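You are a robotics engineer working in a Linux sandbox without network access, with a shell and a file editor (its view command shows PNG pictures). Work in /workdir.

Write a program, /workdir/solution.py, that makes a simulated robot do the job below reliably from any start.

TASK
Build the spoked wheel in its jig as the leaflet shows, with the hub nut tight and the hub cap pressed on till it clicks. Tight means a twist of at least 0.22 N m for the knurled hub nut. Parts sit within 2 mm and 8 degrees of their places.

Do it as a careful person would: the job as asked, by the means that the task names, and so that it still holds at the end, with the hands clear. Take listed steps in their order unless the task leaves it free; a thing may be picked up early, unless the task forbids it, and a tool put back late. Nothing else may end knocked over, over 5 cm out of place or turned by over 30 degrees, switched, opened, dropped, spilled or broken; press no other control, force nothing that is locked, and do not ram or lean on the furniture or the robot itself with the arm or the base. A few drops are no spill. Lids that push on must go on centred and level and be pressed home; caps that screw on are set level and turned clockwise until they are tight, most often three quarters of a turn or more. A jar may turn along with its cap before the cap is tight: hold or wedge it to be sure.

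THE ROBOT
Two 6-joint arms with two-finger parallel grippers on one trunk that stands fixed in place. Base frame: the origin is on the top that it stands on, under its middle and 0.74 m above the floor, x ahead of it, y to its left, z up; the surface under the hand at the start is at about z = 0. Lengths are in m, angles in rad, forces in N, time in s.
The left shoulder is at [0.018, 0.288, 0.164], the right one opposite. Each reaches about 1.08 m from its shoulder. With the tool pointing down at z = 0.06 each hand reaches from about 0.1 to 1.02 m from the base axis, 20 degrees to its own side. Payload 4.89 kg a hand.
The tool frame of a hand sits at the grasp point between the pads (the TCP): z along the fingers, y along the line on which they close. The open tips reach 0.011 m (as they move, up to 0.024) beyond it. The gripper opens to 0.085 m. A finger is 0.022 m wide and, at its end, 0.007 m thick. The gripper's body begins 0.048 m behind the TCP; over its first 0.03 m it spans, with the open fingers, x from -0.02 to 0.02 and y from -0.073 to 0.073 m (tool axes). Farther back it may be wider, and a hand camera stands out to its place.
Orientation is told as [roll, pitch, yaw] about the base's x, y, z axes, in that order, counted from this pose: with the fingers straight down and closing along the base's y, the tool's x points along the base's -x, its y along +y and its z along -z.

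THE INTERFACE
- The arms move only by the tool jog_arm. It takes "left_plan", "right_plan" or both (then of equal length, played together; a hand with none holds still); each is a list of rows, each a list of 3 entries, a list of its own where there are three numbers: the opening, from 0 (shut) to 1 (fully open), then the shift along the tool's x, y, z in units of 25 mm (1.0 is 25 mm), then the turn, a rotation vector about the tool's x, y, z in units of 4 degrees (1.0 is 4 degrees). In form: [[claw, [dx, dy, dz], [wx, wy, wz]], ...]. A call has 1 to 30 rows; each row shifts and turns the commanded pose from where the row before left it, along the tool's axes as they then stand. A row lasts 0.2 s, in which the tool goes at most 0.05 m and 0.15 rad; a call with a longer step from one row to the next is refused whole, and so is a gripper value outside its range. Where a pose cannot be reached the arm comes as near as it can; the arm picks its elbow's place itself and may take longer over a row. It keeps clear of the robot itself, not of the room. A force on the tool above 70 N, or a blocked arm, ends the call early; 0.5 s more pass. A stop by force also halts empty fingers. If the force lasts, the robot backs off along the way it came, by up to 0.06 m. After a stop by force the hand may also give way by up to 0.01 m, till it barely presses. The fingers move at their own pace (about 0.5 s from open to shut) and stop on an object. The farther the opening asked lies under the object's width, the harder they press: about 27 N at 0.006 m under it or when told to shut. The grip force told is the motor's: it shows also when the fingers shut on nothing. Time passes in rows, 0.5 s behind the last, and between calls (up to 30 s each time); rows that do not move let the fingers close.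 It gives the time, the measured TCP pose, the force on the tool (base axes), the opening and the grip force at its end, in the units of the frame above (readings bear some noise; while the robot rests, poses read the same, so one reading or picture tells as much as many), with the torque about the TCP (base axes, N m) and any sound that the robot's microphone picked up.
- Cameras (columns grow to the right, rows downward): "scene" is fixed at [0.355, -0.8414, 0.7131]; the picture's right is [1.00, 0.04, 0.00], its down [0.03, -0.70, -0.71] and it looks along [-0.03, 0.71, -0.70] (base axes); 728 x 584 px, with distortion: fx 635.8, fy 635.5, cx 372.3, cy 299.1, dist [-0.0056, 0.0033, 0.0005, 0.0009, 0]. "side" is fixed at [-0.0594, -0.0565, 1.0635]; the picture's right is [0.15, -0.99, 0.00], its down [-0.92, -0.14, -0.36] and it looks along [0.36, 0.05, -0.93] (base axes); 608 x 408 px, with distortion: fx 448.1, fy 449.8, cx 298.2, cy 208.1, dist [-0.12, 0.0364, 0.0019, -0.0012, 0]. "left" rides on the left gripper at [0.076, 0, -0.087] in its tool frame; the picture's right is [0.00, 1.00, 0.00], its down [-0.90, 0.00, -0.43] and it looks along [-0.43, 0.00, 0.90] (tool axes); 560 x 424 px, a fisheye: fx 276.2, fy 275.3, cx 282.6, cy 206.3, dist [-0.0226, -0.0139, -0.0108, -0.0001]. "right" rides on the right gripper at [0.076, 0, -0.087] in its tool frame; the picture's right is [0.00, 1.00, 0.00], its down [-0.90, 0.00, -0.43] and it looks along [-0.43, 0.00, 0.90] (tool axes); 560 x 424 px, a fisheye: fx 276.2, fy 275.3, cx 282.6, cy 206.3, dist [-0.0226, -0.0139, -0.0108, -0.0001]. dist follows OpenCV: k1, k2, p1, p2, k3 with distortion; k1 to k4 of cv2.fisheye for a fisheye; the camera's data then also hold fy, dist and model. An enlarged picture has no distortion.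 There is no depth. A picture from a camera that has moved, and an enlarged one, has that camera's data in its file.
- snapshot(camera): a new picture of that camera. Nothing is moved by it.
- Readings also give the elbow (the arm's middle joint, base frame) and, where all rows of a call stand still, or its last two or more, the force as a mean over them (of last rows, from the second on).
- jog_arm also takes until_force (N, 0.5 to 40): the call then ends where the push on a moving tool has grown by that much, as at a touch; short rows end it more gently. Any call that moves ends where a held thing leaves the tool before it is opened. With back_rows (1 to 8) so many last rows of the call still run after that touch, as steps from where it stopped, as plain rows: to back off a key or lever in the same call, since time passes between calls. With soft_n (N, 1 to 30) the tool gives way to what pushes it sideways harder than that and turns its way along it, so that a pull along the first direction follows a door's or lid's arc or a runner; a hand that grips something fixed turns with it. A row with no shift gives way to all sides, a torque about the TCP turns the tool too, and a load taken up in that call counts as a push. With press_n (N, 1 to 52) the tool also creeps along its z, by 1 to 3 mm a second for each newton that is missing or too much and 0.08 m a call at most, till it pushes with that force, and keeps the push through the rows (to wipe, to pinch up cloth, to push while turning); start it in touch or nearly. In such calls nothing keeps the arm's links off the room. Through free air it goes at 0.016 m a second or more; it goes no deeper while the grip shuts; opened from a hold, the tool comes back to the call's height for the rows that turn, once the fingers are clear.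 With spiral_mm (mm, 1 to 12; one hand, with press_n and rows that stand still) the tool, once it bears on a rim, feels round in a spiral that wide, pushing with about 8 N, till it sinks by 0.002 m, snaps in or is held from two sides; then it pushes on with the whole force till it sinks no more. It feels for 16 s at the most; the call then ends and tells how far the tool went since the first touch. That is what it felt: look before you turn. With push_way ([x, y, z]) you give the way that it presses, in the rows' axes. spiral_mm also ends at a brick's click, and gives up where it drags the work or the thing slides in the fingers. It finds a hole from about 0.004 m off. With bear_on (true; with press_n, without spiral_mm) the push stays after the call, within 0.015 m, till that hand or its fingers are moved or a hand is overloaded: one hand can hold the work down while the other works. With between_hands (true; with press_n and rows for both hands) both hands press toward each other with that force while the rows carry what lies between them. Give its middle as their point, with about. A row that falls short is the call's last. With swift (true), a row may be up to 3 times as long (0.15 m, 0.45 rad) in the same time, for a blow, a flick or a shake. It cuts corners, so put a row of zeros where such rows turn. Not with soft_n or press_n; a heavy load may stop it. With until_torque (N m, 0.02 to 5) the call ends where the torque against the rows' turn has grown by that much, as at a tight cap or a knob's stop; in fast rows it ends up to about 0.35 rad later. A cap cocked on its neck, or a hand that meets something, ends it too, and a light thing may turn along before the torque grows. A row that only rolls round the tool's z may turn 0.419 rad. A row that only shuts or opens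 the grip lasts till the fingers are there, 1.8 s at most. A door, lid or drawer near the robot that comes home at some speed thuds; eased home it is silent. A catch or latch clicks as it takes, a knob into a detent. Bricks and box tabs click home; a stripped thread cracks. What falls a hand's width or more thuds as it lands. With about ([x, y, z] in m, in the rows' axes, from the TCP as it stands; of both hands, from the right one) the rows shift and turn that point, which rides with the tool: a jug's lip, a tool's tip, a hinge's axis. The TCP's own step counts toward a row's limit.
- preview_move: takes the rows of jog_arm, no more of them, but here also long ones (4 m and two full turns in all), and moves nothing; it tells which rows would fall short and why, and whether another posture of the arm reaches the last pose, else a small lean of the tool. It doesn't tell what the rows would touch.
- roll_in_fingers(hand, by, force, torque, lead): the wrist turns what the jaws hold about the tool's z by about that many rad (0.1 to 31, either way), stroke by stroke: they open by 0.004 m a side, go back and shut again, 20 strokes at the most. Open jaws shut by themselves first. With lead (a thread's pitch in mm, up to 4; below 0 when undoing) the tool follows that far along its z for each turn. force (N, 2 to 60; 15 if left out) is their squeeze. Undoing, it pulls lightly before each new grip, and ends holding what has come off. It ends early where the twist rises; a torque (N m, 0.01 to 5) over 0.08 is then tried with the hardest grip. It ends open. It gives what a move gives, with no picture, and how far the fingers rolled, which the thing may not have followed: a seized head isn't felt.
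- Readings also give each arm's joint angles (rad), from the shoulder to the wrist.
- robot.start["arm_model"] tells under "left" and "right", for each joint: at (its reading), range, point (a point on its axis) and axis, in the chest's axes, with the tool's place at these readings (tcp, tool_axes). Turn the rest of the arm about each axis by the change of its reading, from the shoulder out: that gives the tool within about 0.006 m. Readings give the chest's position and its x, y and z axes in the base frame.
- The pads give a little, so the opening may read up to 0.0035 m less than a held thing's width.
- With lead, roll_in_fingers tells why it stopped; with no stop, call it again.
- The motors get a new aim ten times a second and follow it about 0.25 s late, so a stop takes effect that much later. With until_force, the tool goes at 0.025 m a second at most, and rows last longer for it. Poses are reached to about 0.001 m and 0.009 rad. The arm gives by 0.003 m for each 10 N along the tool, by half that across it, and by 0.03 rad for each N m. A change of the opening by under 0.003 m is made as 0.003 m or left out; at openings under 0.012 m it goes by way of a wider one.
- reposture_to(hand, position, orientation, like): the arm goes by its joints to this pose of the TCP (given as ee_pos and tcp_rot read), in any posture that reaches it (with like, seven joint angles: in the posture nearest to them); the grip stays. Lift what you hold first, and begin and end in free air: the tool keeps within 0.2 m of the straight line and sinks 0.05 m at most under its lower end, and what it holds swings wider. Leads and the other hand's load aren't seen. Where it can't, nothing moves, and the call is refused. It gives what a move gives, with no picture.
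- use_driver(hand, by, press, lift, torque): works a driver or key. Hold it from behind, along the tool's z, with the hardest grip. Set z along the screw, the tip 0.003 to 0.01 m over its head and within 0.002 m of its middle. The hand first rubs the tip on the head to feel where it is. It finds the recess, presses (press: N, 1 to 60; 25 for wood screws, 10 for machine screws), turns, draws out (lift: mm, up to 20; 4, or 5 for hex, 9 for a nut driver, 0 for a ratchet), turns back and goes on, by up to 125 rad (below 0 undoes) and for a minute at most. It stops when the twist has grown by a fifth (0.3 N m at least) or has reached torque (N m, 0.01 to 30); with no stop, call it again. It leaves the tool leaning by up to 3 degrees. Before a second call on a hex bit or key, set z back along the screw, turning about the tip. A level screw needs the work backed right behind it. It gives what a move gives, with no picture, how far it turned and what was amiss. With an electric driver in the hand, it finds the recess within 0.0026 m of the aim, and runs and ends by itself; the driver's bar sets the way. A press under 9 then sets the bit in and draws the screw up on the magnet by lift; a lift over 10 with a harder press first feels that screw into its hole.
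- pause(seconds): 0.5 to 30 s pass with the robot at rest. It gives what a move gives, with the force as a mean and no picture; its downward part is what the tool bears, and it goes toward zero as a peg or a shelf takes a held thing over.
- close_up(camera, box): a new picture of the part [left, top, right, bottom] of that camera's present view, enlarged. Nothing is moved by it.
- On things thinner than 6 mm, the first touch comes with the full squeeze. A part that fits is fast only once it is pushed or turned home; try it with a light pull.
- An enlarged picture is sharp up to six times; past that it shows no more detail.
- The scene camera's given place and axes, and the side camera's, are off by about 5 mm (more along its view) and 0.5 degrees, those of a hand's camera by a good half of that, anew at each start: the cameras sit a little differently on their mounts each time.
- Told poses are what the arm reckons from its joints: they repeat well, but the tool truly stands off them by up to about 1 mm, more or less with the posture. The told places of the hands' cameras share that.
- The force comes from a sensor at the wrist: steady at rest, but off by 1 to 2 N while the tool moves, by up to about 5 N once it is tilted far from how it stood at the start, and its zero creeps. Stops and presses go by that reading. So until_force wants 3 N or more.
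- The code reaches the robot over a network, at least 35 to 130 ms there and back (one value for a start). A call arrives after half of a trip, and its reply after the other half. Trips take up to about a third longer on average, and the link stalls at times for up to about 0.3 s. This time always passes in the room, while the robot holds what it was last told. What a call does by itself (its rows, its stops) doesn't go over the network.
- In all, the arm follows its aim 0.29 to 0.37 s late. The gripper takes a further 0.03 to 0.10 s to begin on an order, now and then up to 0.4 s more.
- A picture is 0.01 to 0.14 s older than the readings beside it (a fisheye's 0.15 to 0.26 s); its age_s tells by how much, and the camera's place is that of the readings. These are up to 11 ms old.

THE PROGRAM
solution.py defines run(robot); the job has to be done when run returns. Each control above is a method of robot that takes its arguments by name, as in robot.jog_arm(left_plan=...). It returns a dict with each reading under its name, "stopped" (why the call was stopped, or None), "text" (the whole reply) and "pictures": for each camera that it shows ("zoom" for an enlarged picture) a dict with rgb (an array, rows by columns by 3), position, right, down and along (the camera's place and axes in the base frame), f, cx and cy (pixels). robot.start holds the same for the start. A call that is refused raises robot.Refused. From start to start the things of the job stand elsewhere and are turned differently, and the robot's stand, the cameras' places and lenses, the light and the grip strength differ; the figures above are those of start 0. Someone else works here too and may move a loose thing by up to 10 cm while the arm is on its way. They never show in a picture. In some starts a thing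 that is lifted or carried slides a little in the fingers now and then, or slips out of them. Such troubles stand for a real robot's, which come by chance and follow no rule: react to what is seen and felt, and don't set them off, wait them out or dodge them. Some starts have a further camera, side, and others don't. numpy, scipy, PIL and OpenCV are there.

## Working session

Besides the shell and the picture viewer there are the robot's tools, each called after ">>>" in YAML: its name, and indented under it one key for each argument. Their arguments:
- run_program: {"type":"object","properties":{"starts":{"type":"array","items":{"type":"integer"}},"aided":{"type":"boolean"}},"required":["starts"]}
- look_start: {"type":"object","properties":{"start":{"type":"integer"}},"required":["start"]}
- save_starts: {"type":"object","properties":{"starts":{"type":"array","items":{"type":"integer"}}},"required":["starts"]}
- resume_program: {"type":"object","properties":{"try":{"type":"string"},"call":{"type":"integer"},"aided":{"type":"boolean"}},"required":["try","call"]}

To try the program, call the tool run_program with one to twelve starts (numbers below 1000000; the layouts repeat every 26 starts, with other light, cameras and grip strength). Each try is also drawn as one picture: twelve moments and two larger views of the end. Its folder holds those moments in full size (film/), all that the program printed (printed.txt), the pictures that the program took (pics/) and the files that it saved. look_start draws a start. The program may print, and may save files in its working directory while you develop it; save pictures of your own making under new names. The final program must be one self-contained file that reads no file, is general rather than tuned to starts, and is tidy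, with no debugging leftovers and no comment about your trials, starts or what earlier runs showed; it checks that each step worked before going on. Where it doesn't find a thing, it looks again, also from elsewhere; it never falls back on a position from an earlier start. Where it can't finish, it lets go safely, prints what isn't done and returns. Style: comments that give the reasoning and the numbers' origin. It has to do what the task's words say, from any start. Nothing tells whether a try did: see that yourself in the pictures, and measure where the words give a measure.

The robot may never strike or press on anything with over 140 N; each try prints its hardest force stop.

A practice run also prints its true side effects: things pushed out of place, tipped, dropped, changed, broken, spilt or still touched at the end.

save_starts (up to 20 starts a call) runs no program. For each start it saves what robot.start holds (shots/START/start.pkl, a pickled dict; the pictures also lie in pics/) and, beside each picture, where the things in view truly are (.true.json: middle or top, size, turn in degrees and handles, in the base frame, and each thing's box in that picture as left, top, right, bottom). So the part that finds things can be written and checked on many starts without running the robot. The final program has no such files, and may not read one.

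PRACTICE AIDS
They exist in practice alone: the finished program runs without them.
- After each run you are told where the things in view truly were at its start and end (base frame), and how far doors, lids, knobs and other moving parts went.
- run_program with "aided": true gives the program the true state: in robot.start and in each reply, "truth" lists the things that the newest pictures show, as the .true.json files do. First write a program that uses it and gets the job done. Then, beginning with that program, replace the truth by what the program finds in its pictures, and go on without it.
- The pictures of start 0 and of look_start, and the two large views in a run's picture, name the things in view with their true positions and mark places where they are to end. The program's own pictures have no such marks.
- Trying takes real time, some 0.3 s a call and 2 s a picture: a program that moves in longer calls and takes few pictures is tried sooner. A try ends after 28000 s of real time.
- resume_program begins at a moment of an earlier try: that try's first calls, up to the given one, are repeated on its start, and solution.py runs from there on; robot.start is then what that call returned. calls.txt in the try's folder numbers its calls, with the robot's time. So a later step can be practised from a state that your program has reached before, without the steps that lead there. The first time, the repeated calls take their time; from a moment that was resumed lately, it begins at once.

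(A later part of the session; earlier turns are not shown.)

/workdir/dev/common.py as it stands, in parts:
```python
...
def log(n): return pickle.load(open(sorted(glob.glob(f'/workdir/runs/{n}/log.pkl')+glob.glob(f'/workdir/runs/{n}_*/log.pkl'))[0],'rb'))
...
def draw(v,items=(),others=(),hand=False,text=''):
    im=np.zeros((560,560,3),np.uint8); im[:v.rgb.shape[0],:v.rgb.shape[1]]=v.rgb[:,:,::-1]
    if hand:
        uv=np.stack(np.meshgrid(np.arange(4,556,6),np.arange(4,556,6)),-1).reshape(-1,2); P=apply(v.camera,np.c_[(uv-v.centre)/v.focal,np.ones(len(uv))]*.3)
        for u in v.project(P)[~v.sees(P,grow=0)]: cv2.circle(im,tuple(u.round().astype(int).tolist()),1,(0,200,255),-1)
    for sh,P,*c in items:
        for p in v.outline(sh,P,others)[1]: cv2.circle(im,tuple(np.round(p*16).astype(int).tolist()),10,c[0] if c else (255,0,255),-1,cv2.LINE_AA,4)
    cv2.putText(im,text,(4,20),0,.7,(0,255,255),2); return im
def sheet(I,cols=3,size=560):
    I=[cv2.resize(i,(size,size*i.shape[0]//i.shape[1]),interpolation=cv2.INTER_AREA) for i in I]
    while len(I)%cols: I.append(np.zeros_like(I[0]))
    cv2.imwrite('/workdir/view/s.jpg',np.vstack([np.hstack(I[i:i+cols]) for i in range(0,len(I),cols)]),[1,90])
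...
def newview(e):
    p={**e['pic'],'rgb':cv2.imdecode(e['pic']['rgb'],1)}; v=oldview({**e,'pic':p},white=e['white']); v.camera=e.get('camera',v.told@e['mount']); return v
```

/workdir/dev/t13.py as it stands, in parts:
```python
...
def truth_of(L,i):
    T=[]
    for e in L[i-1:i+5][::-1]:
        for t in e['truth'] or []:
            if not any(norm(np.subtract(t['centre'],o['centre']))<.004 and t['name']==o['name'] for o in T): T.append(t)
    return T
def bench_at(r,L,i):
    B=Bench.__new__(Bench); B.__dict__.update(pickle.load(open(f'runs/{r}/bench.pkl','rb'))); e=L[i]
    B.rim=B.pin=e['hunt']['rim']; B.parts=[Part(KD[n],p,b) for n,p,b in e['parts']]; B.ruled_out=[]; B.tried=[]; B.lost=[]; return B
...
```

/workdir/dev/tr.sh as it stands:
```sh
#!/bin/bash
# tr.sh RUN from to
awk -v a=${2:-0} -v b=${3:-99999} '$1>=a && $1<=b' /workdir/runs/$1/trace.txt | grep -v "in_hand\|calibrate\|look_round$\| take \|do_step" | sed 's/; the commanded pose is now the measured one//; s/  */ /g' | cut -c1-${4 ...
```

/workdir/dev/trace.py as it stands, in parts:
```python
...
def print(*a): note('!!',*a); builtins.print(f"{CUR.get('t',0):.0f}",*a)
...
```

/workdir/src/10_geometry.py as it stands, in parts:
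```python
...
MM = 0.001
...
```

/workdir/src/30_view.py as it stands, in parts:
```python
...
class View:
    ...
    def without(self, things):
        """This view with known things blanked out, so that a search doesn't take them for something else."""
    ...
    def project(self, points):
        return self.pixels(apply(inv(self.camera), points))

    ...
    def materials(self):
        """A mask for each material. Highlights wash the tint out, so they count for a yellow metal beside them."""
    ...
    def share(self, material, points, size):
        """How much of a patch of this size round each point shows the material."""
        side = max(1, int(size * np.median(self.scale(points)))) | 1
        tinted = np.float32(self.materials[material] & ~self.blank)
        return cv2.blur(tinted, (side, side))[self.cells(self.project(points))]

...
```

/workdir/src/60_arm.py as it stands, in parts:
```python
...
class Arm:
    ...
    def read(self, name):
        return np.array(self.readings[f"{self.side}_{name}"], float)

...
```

```bash
cd /workdir; grep "  strays" runs/028_start48/trace.txt | grep "cap" | head -2 | cut -c1-170; grep "  strays" runs/028_start19/trace.txt | tail -3 | cut -c1-170;  grep "  strays" runs/028_start16/trace.txt | awk '$1>1430 && $1<1530' | cut -c1-170; cat dev/show.py
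```

```text
1390.5   strays #156 [285.5 -63.2  20. ] gone [] new ['cap [224.2 -59.5  48.4] yaw 27 tilt 78'] [0.68, 0.68, 0.66, 0.66] 24s
1426.4   strays #162 [224.2 -59.5  20. ] gone [] new ['cap [220.9 -57.6  41.5] yaw 25 tilt 81'] [0.62, 0.6, 0.57, 0.56] 25s
1343.5   strays #159 [320.8 -68.7  20. ] gone [] new ['cover [313.1 -98.   34.2] yaw -180 tilt 9'] [0.74, 0.74, 0.73, 0.73] 22s
1670.4   strays #178 [332.6 -10.9  20. ] gone [] new [] [0.22, 0.2, 0.15, -0.02] 7s
1750.5   strays #189 [306.9 -35.4  20. ] gone [] new ['bush [339.7 -17.8  65.8] yaw 120 tilt 1'] [0.79, 0.72, 0.64, 0.56] 19s
1444.6   strays #160 [341.2 -69.6  20. ] gone [] new [] [0.48, 0.47, 0.47, 0.47] 25s
1521.9   strays #171 [305.5 -34.9  20. ] gone [] new [] [0.44, 0.44, 0.43, 0.42] 26s
exec(open('/workdir/dev/common.py').read())
import re
# show.py cols size RUN:idx,idx RUN:tag ...
I=[]
for a in sys.argv[3:]:
    r,w=a.split(':'); L=log(r)
    for i,e in enumerate(L):
        name=e['tag']+'.'+(e['fits'][-1][0] if e['fits'] else '')
        if str(i) in w.split(',') or re.fullmatch(w,name):
            v=newview(e); F=e['fits'][:2] if e['tag']=='in_hand' else e['fits'][:1]
            I.append(draw(v,[(SH[f[0]],f[1],c) for f,c in zip(F,[(255,0,255),(0,255,0)])],text=f"{r[-3:].strip('rt')} #{i} {e['tag']} "+' '.join(f'{f[2]:.2f}' for f in F)))
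sheet(I,int(sys.argv[1]),int(sys.argv[2]))
```

```bash
cd /workdir; python3 dev/show.py 3 500 028_start15:183 028_start16:160,189 028_start48:162 028_start19:178,189
```

```text
(no output)
```

View /workdir/view/s.jpg

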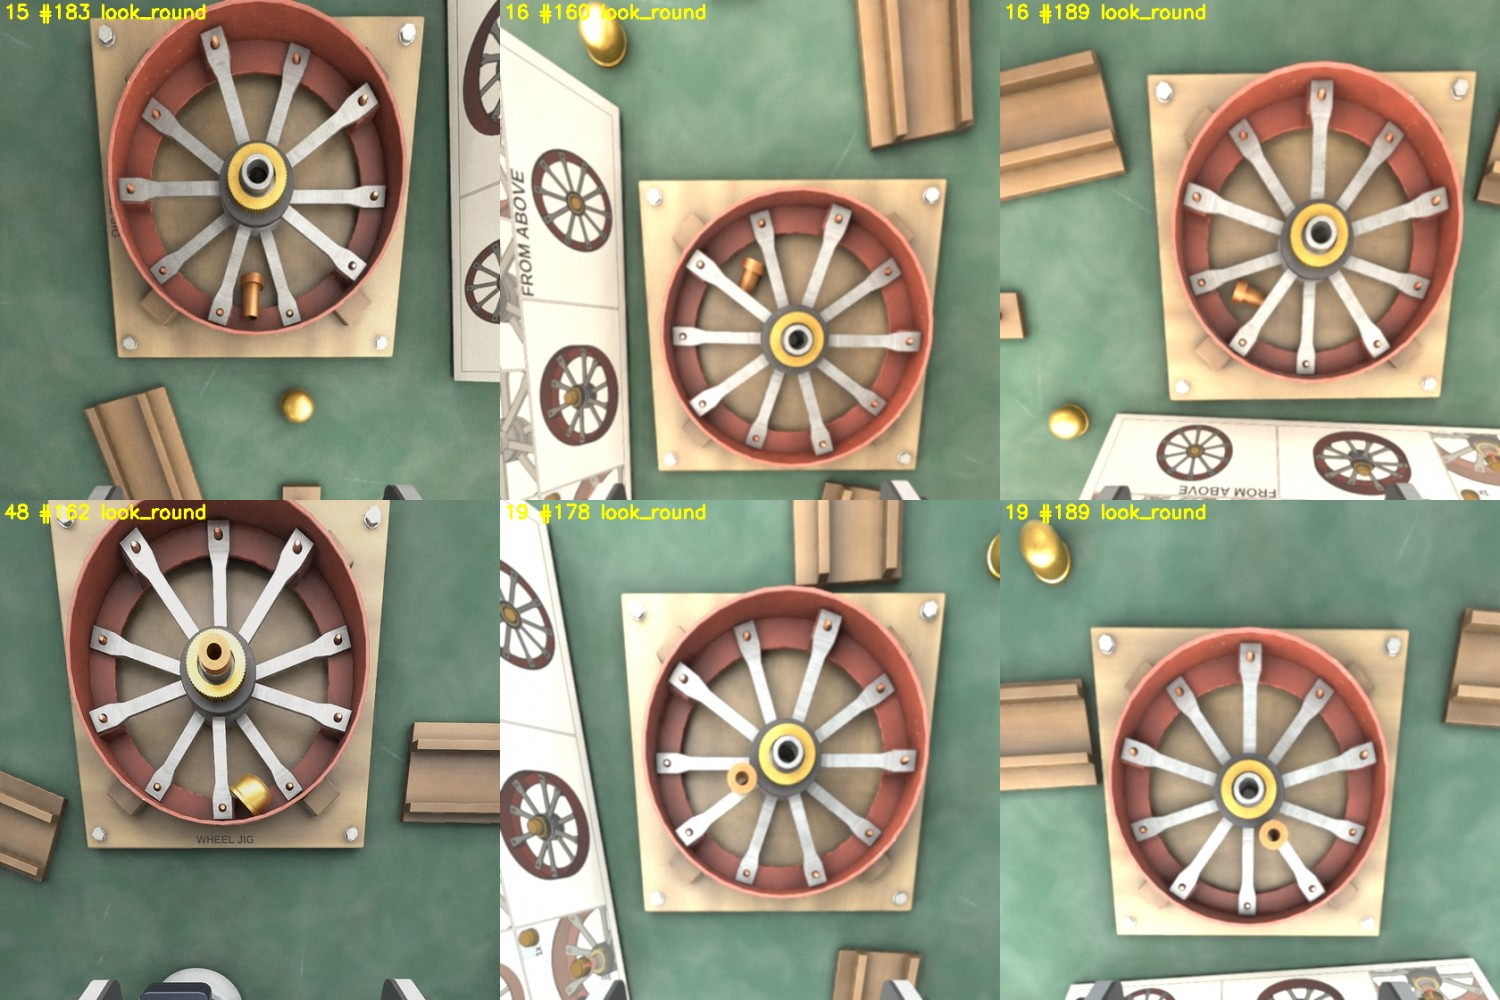

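```bash
cd /workdir; dev/tr.sh 028_start18 1160 2000 200 | awk '!/unseated_spokes/ || $NF<0.62' | grep -v "look_round\|set_down\|touch\|parts 1\|survey" | head -48
```

```text
1160.1 !! upper spoke 3: the spoke DROPPED at [343. -35. 127.]
1171.2 strays #151 [343. -34.6 20. ] gone [] new [] [0.25, 0.23, 0.2, 0.14] 25s
1273.5 strays #162 [306.6 -34.2 20. ] gone [] new [] [0.33, 0.26, 0.23, 0.2] 39s
1324.2 strays #168 [506.6 -34.2 20. ] gone [] new [] [0.19, 0.11, 0.1, 0.08] 25s
1366.0 strays #174 [ 306.6 -234.2 20. ] gone [] new [] [0.15, 0.06, 0.06, 0.05] 26s
1409.0 strays #180 [306.6 165.8 20. ] gone [] new [] [0.4, 0.35, 0.31, 0.28] 35s
1449.3 strays #186 [106.6 -34.2 20. ] gone [] new [] [0.19, 0.1, 0.08, 0.08] 55s
1492.2 strays #192 [ 506.6 -234.2 20. ] gone [] new [] [0.15, 0.08, 0.06, 0.05] 19s
1538.0 strays #198 [506.6 165.8 20. ] gone [] new [] [0.27, 0.21, 0.19, 0.19] 36s
1587.7 strays #204 [ 106.6 -234.2 20. ] gone [] new [] [0.35, 0.35, 0.34, 0.27] 73s
1620.2 #209 unseated_spokes spoke [404.4 -34. 26.5] yaw 0.1 tilt 0.0 sup 0.54 
1636.8 #210 look_at spoke [383.7 22.7 43.2] yaw 35.6 tilt 0.0 sup 0.95 
1636.8 #210 look_at spoke [383.7 22.7 43.2] yaw 35.6 tilt 0.0 sup 0.95 
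1636.8 #210 look_at spoke [383.8 22.8 42.8] yaw 35.7 tilt 0.4 sup 0.96 
1653.1 took right [354.7 2. 63.4] yaw 35.7 tilt 0.4 None cost -0.1 op 0.0099 25.9
1663.9 #211 unseated_spokes spoke [403.2 -33.6 26.5] yaw 1.1 tilt 0.0 sup 0.58 
1681.5 #212 look_at spoke [275.5 58.4 43.2] yaw 106.6 tilt 0.0 sup 0.95 
1681.5 #212 look_at spoke [275.5 58.4 43.2] yaw 106.6 tilt 0.0 sup 0.95 
1681.5 #212 look_at spoke [275.5 58.4 43.1] yaw 106.6 tilt 0.1 sup 0.95 
1698.3 took right [285.8 24. 63.4] yaw 106.6 tilt 0.1 None cost -0.1 op 0.0099 25.7
1736.0 #214 look_at ring [305.2 -34. 31. ] yaw -32.2 tilt 0.0 sup 0.76 
1736.0 #214 look_at ring [305.1 -34. 31. ] yaw -32.2 tilt 0.0 sup 0.76 
1736.0 #214 look_at ring [305.2 -34.3 31.8] yaw -32.3 tilt 0.3 sup 0.79 
1753.7 close_on could not be reached, as the fingers met something op 0.0728 0.056 0.07200000000000001 None tips in part [ 0.8 0.1 21.2]
1756.3 !! ring: the ring could not be reached, as the fingers met something
1767.3 strays #216 [305.2 -34.3 20. ] gone ['spoke'] new ['ring [305.6 -34.9 38.4] yaw -33 tilt 1'] [0.54, 0.53, 0.52, 0.52] 69s
1841.8 #226 unseated_spokes spoke [404.5 -33.9 26.5] yaw 0.5 tilt 0.0 sup 0.54 
1864.4 #227 look_at ring [306.5 -34.8 30.2] yaw -33.2 tilt 1.4 sup 0.78 
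1864.4 #227 look_at ring [306.3 -34.7 30.2] yaw -32.6 tilt 1.4 sup 0.77 
1864.4 #227 look_at ring [305.9 -34.6 31.4] yaw -32.6 tilt 0.7 sup 0.85 
1885.4 took right [305.7 -34.4 53.1] yaw 12.4 tilt 0.7 None cost -0.1 op 0.0552 28.2
1898.8 #228 unseated_spokes spoke [403.8 -33.7 26.5] yaw 3.4 tilt 0.0 sup 0.43 
1911.3 strays #230 [367.4 -34.5 20. ] gone [] new ['spoke [367.3 -34.9 27.7] yaw 1 tilt 1'] [0.62, 0.61, 0.61, 0.61] 45s
1944.4 #235 look_at spoke [405.8 -34.2 26.4] yaw 0.8 tilt 1.3 sup 0.53 
1944.4 #235 look_at spoke [404. -34.2 26.4] yaw 8.0 tilt 1.3 sup 0.37 
1944.4 #235 look_at spoke [404.8 -34.3 25.3] yaw 0.8 tilt 0.6 sup 0.70 
1960.5 took right [368.9 -34.6 45.7] yaw 0.8 tilt 0.6 None cost 0.1 op 0.0099 25.3
1988.6 #237 look_at spoke [309.7 -54.5 14.5] yaw -177.0 tilt 0.0 sup 0.06 
1988.6 #237 look_at spoke [314.8 -51.5 14.5] yaw -158.1 tilt 0.0 sup 0.06 
1988.6 #237 look_at spoke [ 328.6 -102.7 14.5] yaw -99.1 tilt 0.0 sup 0.17 
1988.6 !! lower spoke 1: the spoke is not where it was seen
```

```bash
cd /workdir; python3 dev/show.py 3 500 028_start18:151,209,235; dev/tr.sh 028_start20 918 1600 200 | awk '!/unseated_spokes/ || $NF<0.62' | grep -v "look_round\|set_down\|touch\|parts 1\|survey\|look_at " | head -30
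```

```text
 928.3 strays #117 [331.8 -55.7 20. ] gone [] new [] [-0.12] 2s
 979.0 took left [307.3 -34.9 69.1] yaw -7.2 tilt 1.3 None cost -0.1 op 0.0559 26.8
1016.1 close_on could not be reached, as the fingers met something op 0.0265 0.01 0.026000000000000002 None tips in part [-36.1 -0.3 10.3]
1018.7 !! upper spoke 5: the spoke could not be reached, as the fingers met something
1030.0 strays #127 [355.4 -70.2 20. ] gone [] new ['spoke [354.5 -69.4 45.4] yaw -36 tilt 1'] [0.75, 0.74, 0.74, 0.74] 42s
1096.1 took left [343.7 -61.3 63.5] yaw -36.0 tilt 0.9 None cost 1.0 op 0.0116 22.3
1160.5 took left [287.5 -91.9 63.4] yaw -108.0 tilt 0.3 None cost -0.1 op 0.01 18.6
1221.5 took left [353.5 -0.7 63.4] yaw -143.2 tilt 0.5 None cost -0.0 op 0.01 17.9
1296.4 took left [244.5 -34.9 63.4] yaw -179.8 tilt 0.1 None cost 0.0 op 0.01 17.1
1358.3 took left [288. 21.5 63.4] yaw -71.0 tilt 0.5 None cost -0.1 op 0.01 19.4
1425.2 took left [306.3 -35.6 53.3] yaw -83.6 tilt 0.1 None cost -0.1 op 0.0556 26.6
1493.8 took left [326.3 -98.8 51.3] yaw -72.9 tilt 14.3 (np.float64(0.23749615810979297), 0) cost 5.5 op 0.01 19.3
1525.6 !! lower spoke 5: the nut is not where it was seen
1595.2 took right [ 370.6 -224.6 25.8] yaw 90.3 tilt 0.0 None cost -0.3 op 0.01 16.8
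```

View /workdir/view/s.jpg

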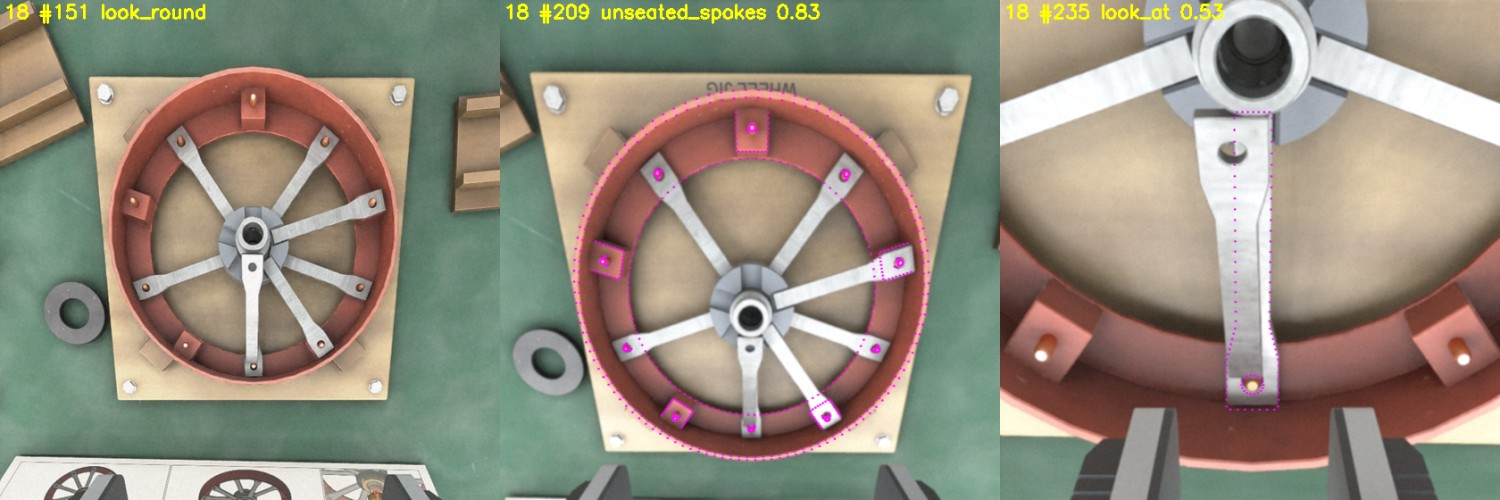

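```bash
cd /workdir; cat > dev/t19.py <<'EOF'
import sys; a=sys.argv[1:]; sys.argv=['x']; __name__='x'
exec(open('dev/t13.py').read())
# crops and masks: RUN:idx:kind:x,y,z
I=[]
for x in a:
    r,i,n,p=x.split(':'); L=log(r); i=int(i); B=bench_at(r,L,i); V=[newview(L[k]) for k in(i,i+2,i+4)]; K=KD[n]
    p=np.array(eval(p))*MM if p else np.array(next(t['centre'] for t in truth_of(L,i) if t['name'].endswith(n))); print(p,[t for t in truth_of(L,i) if t['name'].endswith(n)])
    known=[(q.kind.shape,q.place) for q in B.parts]; W=[v.without(known) for v in V]
    print([round(float(w.share(K.material,p[None],K.width)[0]),2) for w in W+V])
    for m in(0,1):
      for w in W:
        im=draw(w); c=w.project(p).astype(int)
        if m: im[:w.blank.shape[0],:w.blank.shape[1]][w.materials[K.material]]=(255,0,0)
        I.append(cv2.resize(cv2.getRectSubPix(im,(120,120),tuple(c.tolist())),(240,240),interpolation=cv2.INTER_CUBIC))
sheet(I,6,240)
EOF
python3 dev/t19.py 028_start20:117:nut: 028_start19:178:bush: 028_start16:160:bush:
```

```text
[ 0.336 -0.067  0.058] [{'name': 'knurled hub nut', 'centre': [0.336, -0.067, 0.058], 'size': [0.042, 0.042, 0.011], 'yaw': -27.0, 'tilt': 17, 'foot_top_z': [0.045, 0.072]}]
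[0.04, 0.11, 0.01, 0.05, 0.3, 0.1]
[ 0.339 -0.017  0.066] [{'name': 'flanged axle bush', 'centre': [0.339, -0.017, 0.066], 'size': [0.021, 0.021, 0.036], 'yaw': -124.0, 'tilt': 0, 'foot_top_z': [0.048, 0.084]}]
[0.13, 0.07, 0.0, 0.68, 0.75, 0.82]
[ 0.345 -0.083  0.024] [{'name': 'flanged axle bush', 'centre': [0.345, -0.083, 0.024], 'size': [0.021, 0.021, 0.036], 'yaw': 169.0, 'tilt': 83, 'foot_top_z': [0.007, 0.041]}]
[0.55, 0.72, 0.42, 0.73, 0.75, 0.7]
```

View /workdir/view/s.jpg

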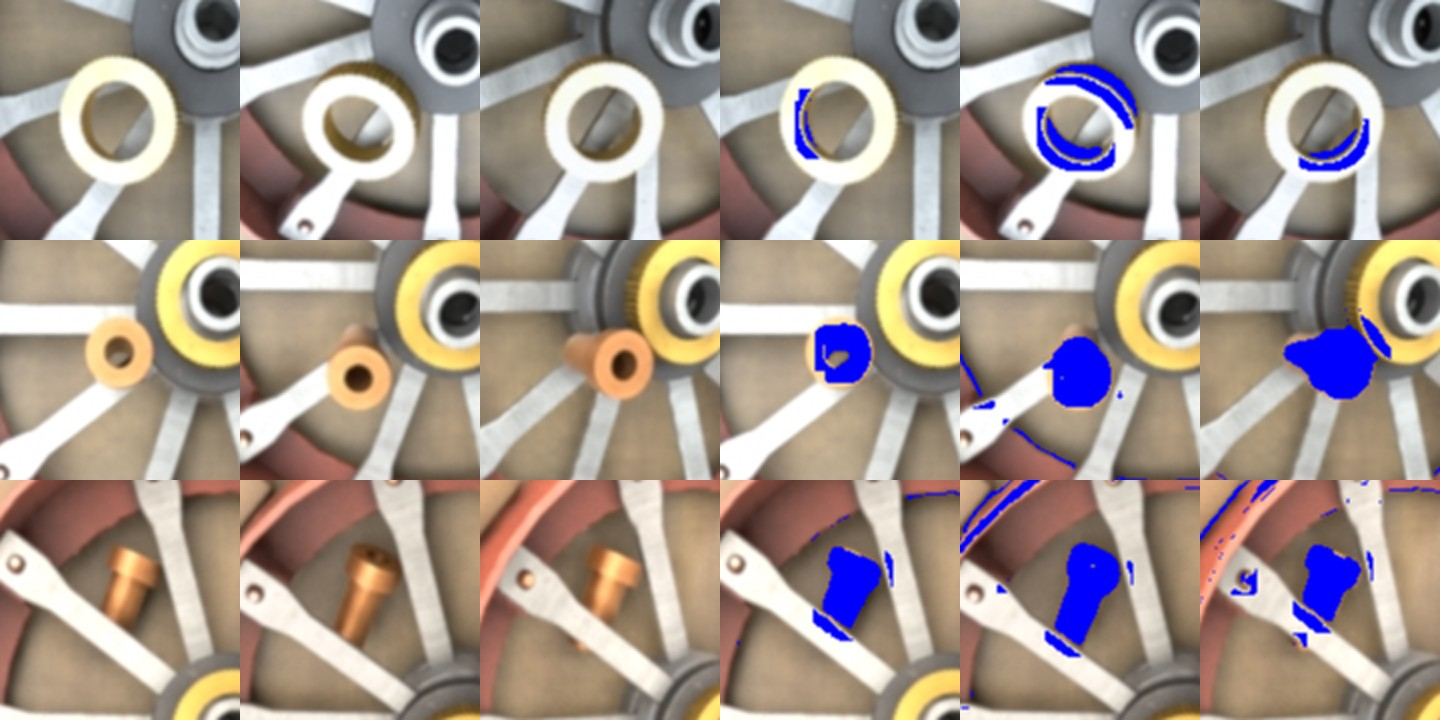

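```bash
cd /workdir; f() { dev/tr.sh $1 $2 $3 200 | awk '!/unseated_spokes/ || $NF<0.62' | grep -v "look_round\|set_down\|parts 15\|survey\|look_at_wheel" ; }; f 028_start20 1835 1900 | head -8; f 028_start20 2150 2240 | head; echo; f 028_start18 128 460 | grep "strays\|close_on\|took"; echo; f 028_start19 90 381 | grep -v "touch" | head -32
```

```text
1835.5 touch True [0.1 0. 6.9] F [-0.3 0.1 -0.6]
1841.9 * jog_arm 861 {'press_n': 10, 'spiral_mm': 3} | stopped in row 5 (left hand): it sank and bears again, or is held from two sides | None [285.6 -92.6 68.4] [1.2, -0.1, 0.4] [0.05, 0.03, -0.04] 0
1841.9 seated [ 276.3 -126.8 44.7] yaw -106.3 tilt 0.9 short 1.5
1846.1 #186 check_seat spoke [ 276.5 -128.3 43.2] yaw -106.1 tilt 0.0 sup 0.80 
1853.2 #189 look_at spoke [477.5 321.9 -0. ] yaw -7.2 tilt 0.0 sup 0.16 
1853.2 #189 look_at spoke [486.5 336.8 -0. ] yaw 5.1 tilt 0.0 sup 0.18 
1853.2 #189 look_at spoke [416.3 328.7 0. ] yaw -172.7 tilt 0.0 sup 0.24 
1853.2 !! upper spoke 5: the spoke is not where it was seen
2168.7 strays #238 [505.9 -35.2 20. ] gone [] new ['spoke [354.8 -72.3 39.4] yaw -35 tilt 12'] [0.83, 0.83, 0.82, 0.82] 31s
2216.7 #244 look_at spoke [384.9 -92. 45. ] yaw -35.6 tilt 12.1 sup 0.92 
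2216.7 #244 look_at spoke [384.9 -92.1 45. ] yaw -35.9 tilt 12.1 sup 0.95 
2216.7 #244 look_at spoke [385. -92.2 44.8] yaw -35.9 tilt 11.8 sup 0.96 
2227.6 touch False [-0.5 0.2 -0.1] F [0.9 0.5 0.1]
2230.3 close_on is caught in the wheel op 0.01 0.01 0.026000000000000002 None tips in part [-36.5 -0. -4. ]
2233.3 !! upper spoke 5: the spoke is caught in the wheel
2233.3 !! too many hunts
2233.3 !! END left 5 cpu 1651 refusals 0

 138.6 strays #16 [251.8 124. 20. ] gone [] new ['spoke [248.3 122.7 2. ] yaw 22 tilt 0'] [1.0, 1.0, 1.0, 1.0] 42s
 180.4 close_on could not be reached, as the fingers met something op 0.0264 0.01 0.026000000000000002 None tips in part [-35.9 -0.4 18.9]
 193.8 strays #23 [248.4 122.8 20. ] gone [] new ['spoke [248.5 122.8 2. ] yaw 22 tilt 0'] [0.99, 0.99, 0.99, 0.99] 52s
 234.4 close_on could not be reached, as the fingers met something op 0.0317 0.016 0.032 (np.float64(-7.993605777301127e-15), 0) tips in part [4.3 0.5 6.5]
 247.6 strays #30 [248. 122.7 20. ] gone [] new ['spoke [248.5 122.8 2. ] yaw 22 tilt 0'] [0.98, 0.98, 0.98, 0.98] 55s
 290.1 close_on was not between the fingers as they closed op 0.0011 0.01 0.017 None tips in part [-49.5 0.8 3.2]
 303.8 strays #37 [248.4 122.9 20. ] gone [] new ['spoke [246.7 127.4 2. ] yaw 16 tilt 0'] [0.99, 0.98, 0.45, 0.43] 52s
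 343.7 close_on could not be reached, as the fingers met something op 0.0264 0.01 0.026000000000000002 None tips in part [-36.4 -0.5 19. ]
 356.9 strays #44 [246.9 127.4 20. ] gone [] new ['spoke [246.8 127.5 2. ] yaw 16 tilt 0'] [0.99, 0.99, 0.99, 0.99] 56s
 397.5 close_on could not be reached, as the fingers met something op 0.026 0.01 0.026000000000000002 None tips in part [-49.8 0.5 6.9]
 411.3 strays #51 [247.3 127.7 20. ] gone [] new ['spoke [246.9 127.3 2. ] yaw 16 tilt 0'] [0.98, 0.98, 0.98, 0.98] 52s
 458.2 took right [291.7 139.9 28.2] yaw 15.7 tilt 25.8 (np.float64(0.4499999999999815), 0) cost 12.5 op 0.0161 24.6

 96.8 * jog_arm 41 {} | stopped in row 4 (right hand): the held thing left the tool | None [525.2 354.5 156.2] [-0.4, -0.3, 0.3] [0.08, -0.03, 0.01] 0.0171
 96.8 !! hub: the hub slipped out of the fingers
 108.3 strays #11 [525.3 354.5 20. ] gone [] new ['hub [498.7 247.4 20.7] yaw 6 tilt 110'] [0.71, 0.7, 0.7, 0.7] 48s
 145.1 #16 look_at hub [508.5 275.8 31.2] yaw 6.9 tilt 110.0 sup 0.85 
 145.1 #16 look_at hub [508.4 275.8 31.2] yaw 7.0 tilt 110.0 sup 0.86 
 154.7 took right [506.7 270.4 42.9] yaw 71.7 tilt 0.0 (np.float64(0.34906585039859905), 0) cost 10.6 op 0.0561 31.0
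 168.5 #17 look_at hub [379.9 295.2 27.6] yaw 34.0 tilt 90.0 sup 0.15 
 168.5 #17 look_at hub [385.6 286.8 27.6] yaw 32.4 tilt 90.0 sup 0.32 
 168.5 #17 look_at hub [399.3 264.2 -0. ] yaw -8.8 tilt 0.0 sup 0.22 
 168.5 #17 look_at hub [403.1 230. 28. ] yaw 92.3 tilt 90.0 sup 0.23 
 168.5 #17 look_at hub [397.9 265.2 31.4] yaw -61.2 tilt 110.0 sup 0.32 
 168.5 #17 look_at ring [391. 283.2 0. ] yaw -10.1 tilt 0.0 sup 0.18 
 168.5 !! hub: the hub is not where it was seen
 183.7 strays #19 [394.4 274.4 20. ] gone [] new ['hub [403.1 259.2 20.8] yaw 55 tilt 110'] [0.76, 0.76, 0.76, 0.76] 53s
 217.5 #24 look_at hub [387.9 285. 31.3] yaw 54.9 tilt 110.0 sup 0.85 
 217.5 #24 look_at hub [388. 285. 31.3] yaw 54.9 tilt 110.0 sup 0.85 
 228.5 took right [406. 254.2 36.1] yaw 120.4 tilt 0.0 (np.float64(0.34906585039861904), 0) cost 10.1 op 0.0261 31.4
 240.7 #25 look_at hub [344.9 290.8 27.7] yaw 51.2 tilt 90.0 sup 0.16 
 240.7 #25 look_at hub [355.3 286.1 27.7] yaw 31.8 tilt 90.0 sup 0.28 
 240.7 #25 look_at hub [370.9 267.8 -0. ] yaw -36.1 tilt 0.0 sup 0.14 
 240.7 #25 look_at hub [388.3 250.2 28. ] yaw -30.2 tilt 90.0 sup 0.20 
 240.7 #25 look_at hub [365. 261.7 31.4] yaw -79.8 tilt 110.0 sup 0.25 
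 240.7 #25 look_at ring [359.4 280.5 0. ] yaw -6.2 tilt 0.0 sup 0.24 
 240.7 !! hub: the hub is not where it was seen
 255.8 strays #27 [370.5 275. 20. ] gone [] new ['hub [372.8 256.3 20.9] yaw 20 tilt 110'] [0.72, 0.72, 0.72, 0.72] 56s
 290.8 #32 look_at hub [358.6 282.5 31.4] yaw 20.3 tilt 110.0 sup 0.70 
 290.8 #32 look_at hub [358.6 282.5 31.4] yaw 20.3 tilt 110.0 sup 0.70 
 290.8 #32 look_at hub [366. 269.1 0. ] yaw -18.1 tilt 0.0 sup 0.20 
 290.8 #32 look_at hub [350.2 300.2 28. ] yaw 133.9 tilt 90.0 sup 0.24 
 290.8 #32 look_at hub [358.6 282.4 31.4] yaw 118.7 tilt 110.0 sup 0.60 
 290.8 #32 look_at ring [369.3 267.9 0. ] yaw -21.4 tilt 0.0 sup 0.18 
 302.1 took right [370.1 261.5 38.7] yaw 118.6 tilt 45.8 (np.float64(1.1), 0) cost 6.3 op 0.0555 31.6
```

```bash
cd /workdir && ls && cat build.sh && wc -l src/*.py && ls dev
```

```text
build.sh
dev
pics
runs
shots
solution.py
src
start0
view
#!/bin/bash
cd /workdir; cat src/[1-9]*.py > solution.py; for f in "$@"; do cat dev/$f.py >> solution.py; done; python3 -c "import ast;ast.parse(open('solution.py').read())"; python3 -m pyflakes solution.py 2>/dev/null | head; wc -l solution.py
    77 src/10_geometry.py
   109 src/20_shape.py
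   138 src/25_models.py
    85 src/27_kinds.py
   151 src/30_view.py
   136 src/35_match.py
   150 src/40_kinematics.py
   312 src/50_bench.py
   148 src/60_arm.py
   158 src/70_grasp.py
   651 src/80_job.py
  2115 total
arm0.py
col.py
common.py
drops.py
ed.py
inhand.pkl
layouts.py
lsshots.py
m2.py
m3.py
m4.py
m_jig.py
m_parts.py
measure.py
mosaic.py
nuttest.py
old
p1.py
p2.py
p3.py
p4.py
p5.py
p6.py
score.py
sheet.py
show.py
sv.py
t1.py
t10.py
t11.py
t12.py
t13.py
t14.py
t15.py
t16.py
t17.py
t18.py
t19.py
t2.py
t3.py
t4.py
t5.py
t6.py
t7.py
t8.py
t9.py
tr.sh
trace.py
tri.py
x0.py
x1.py
```

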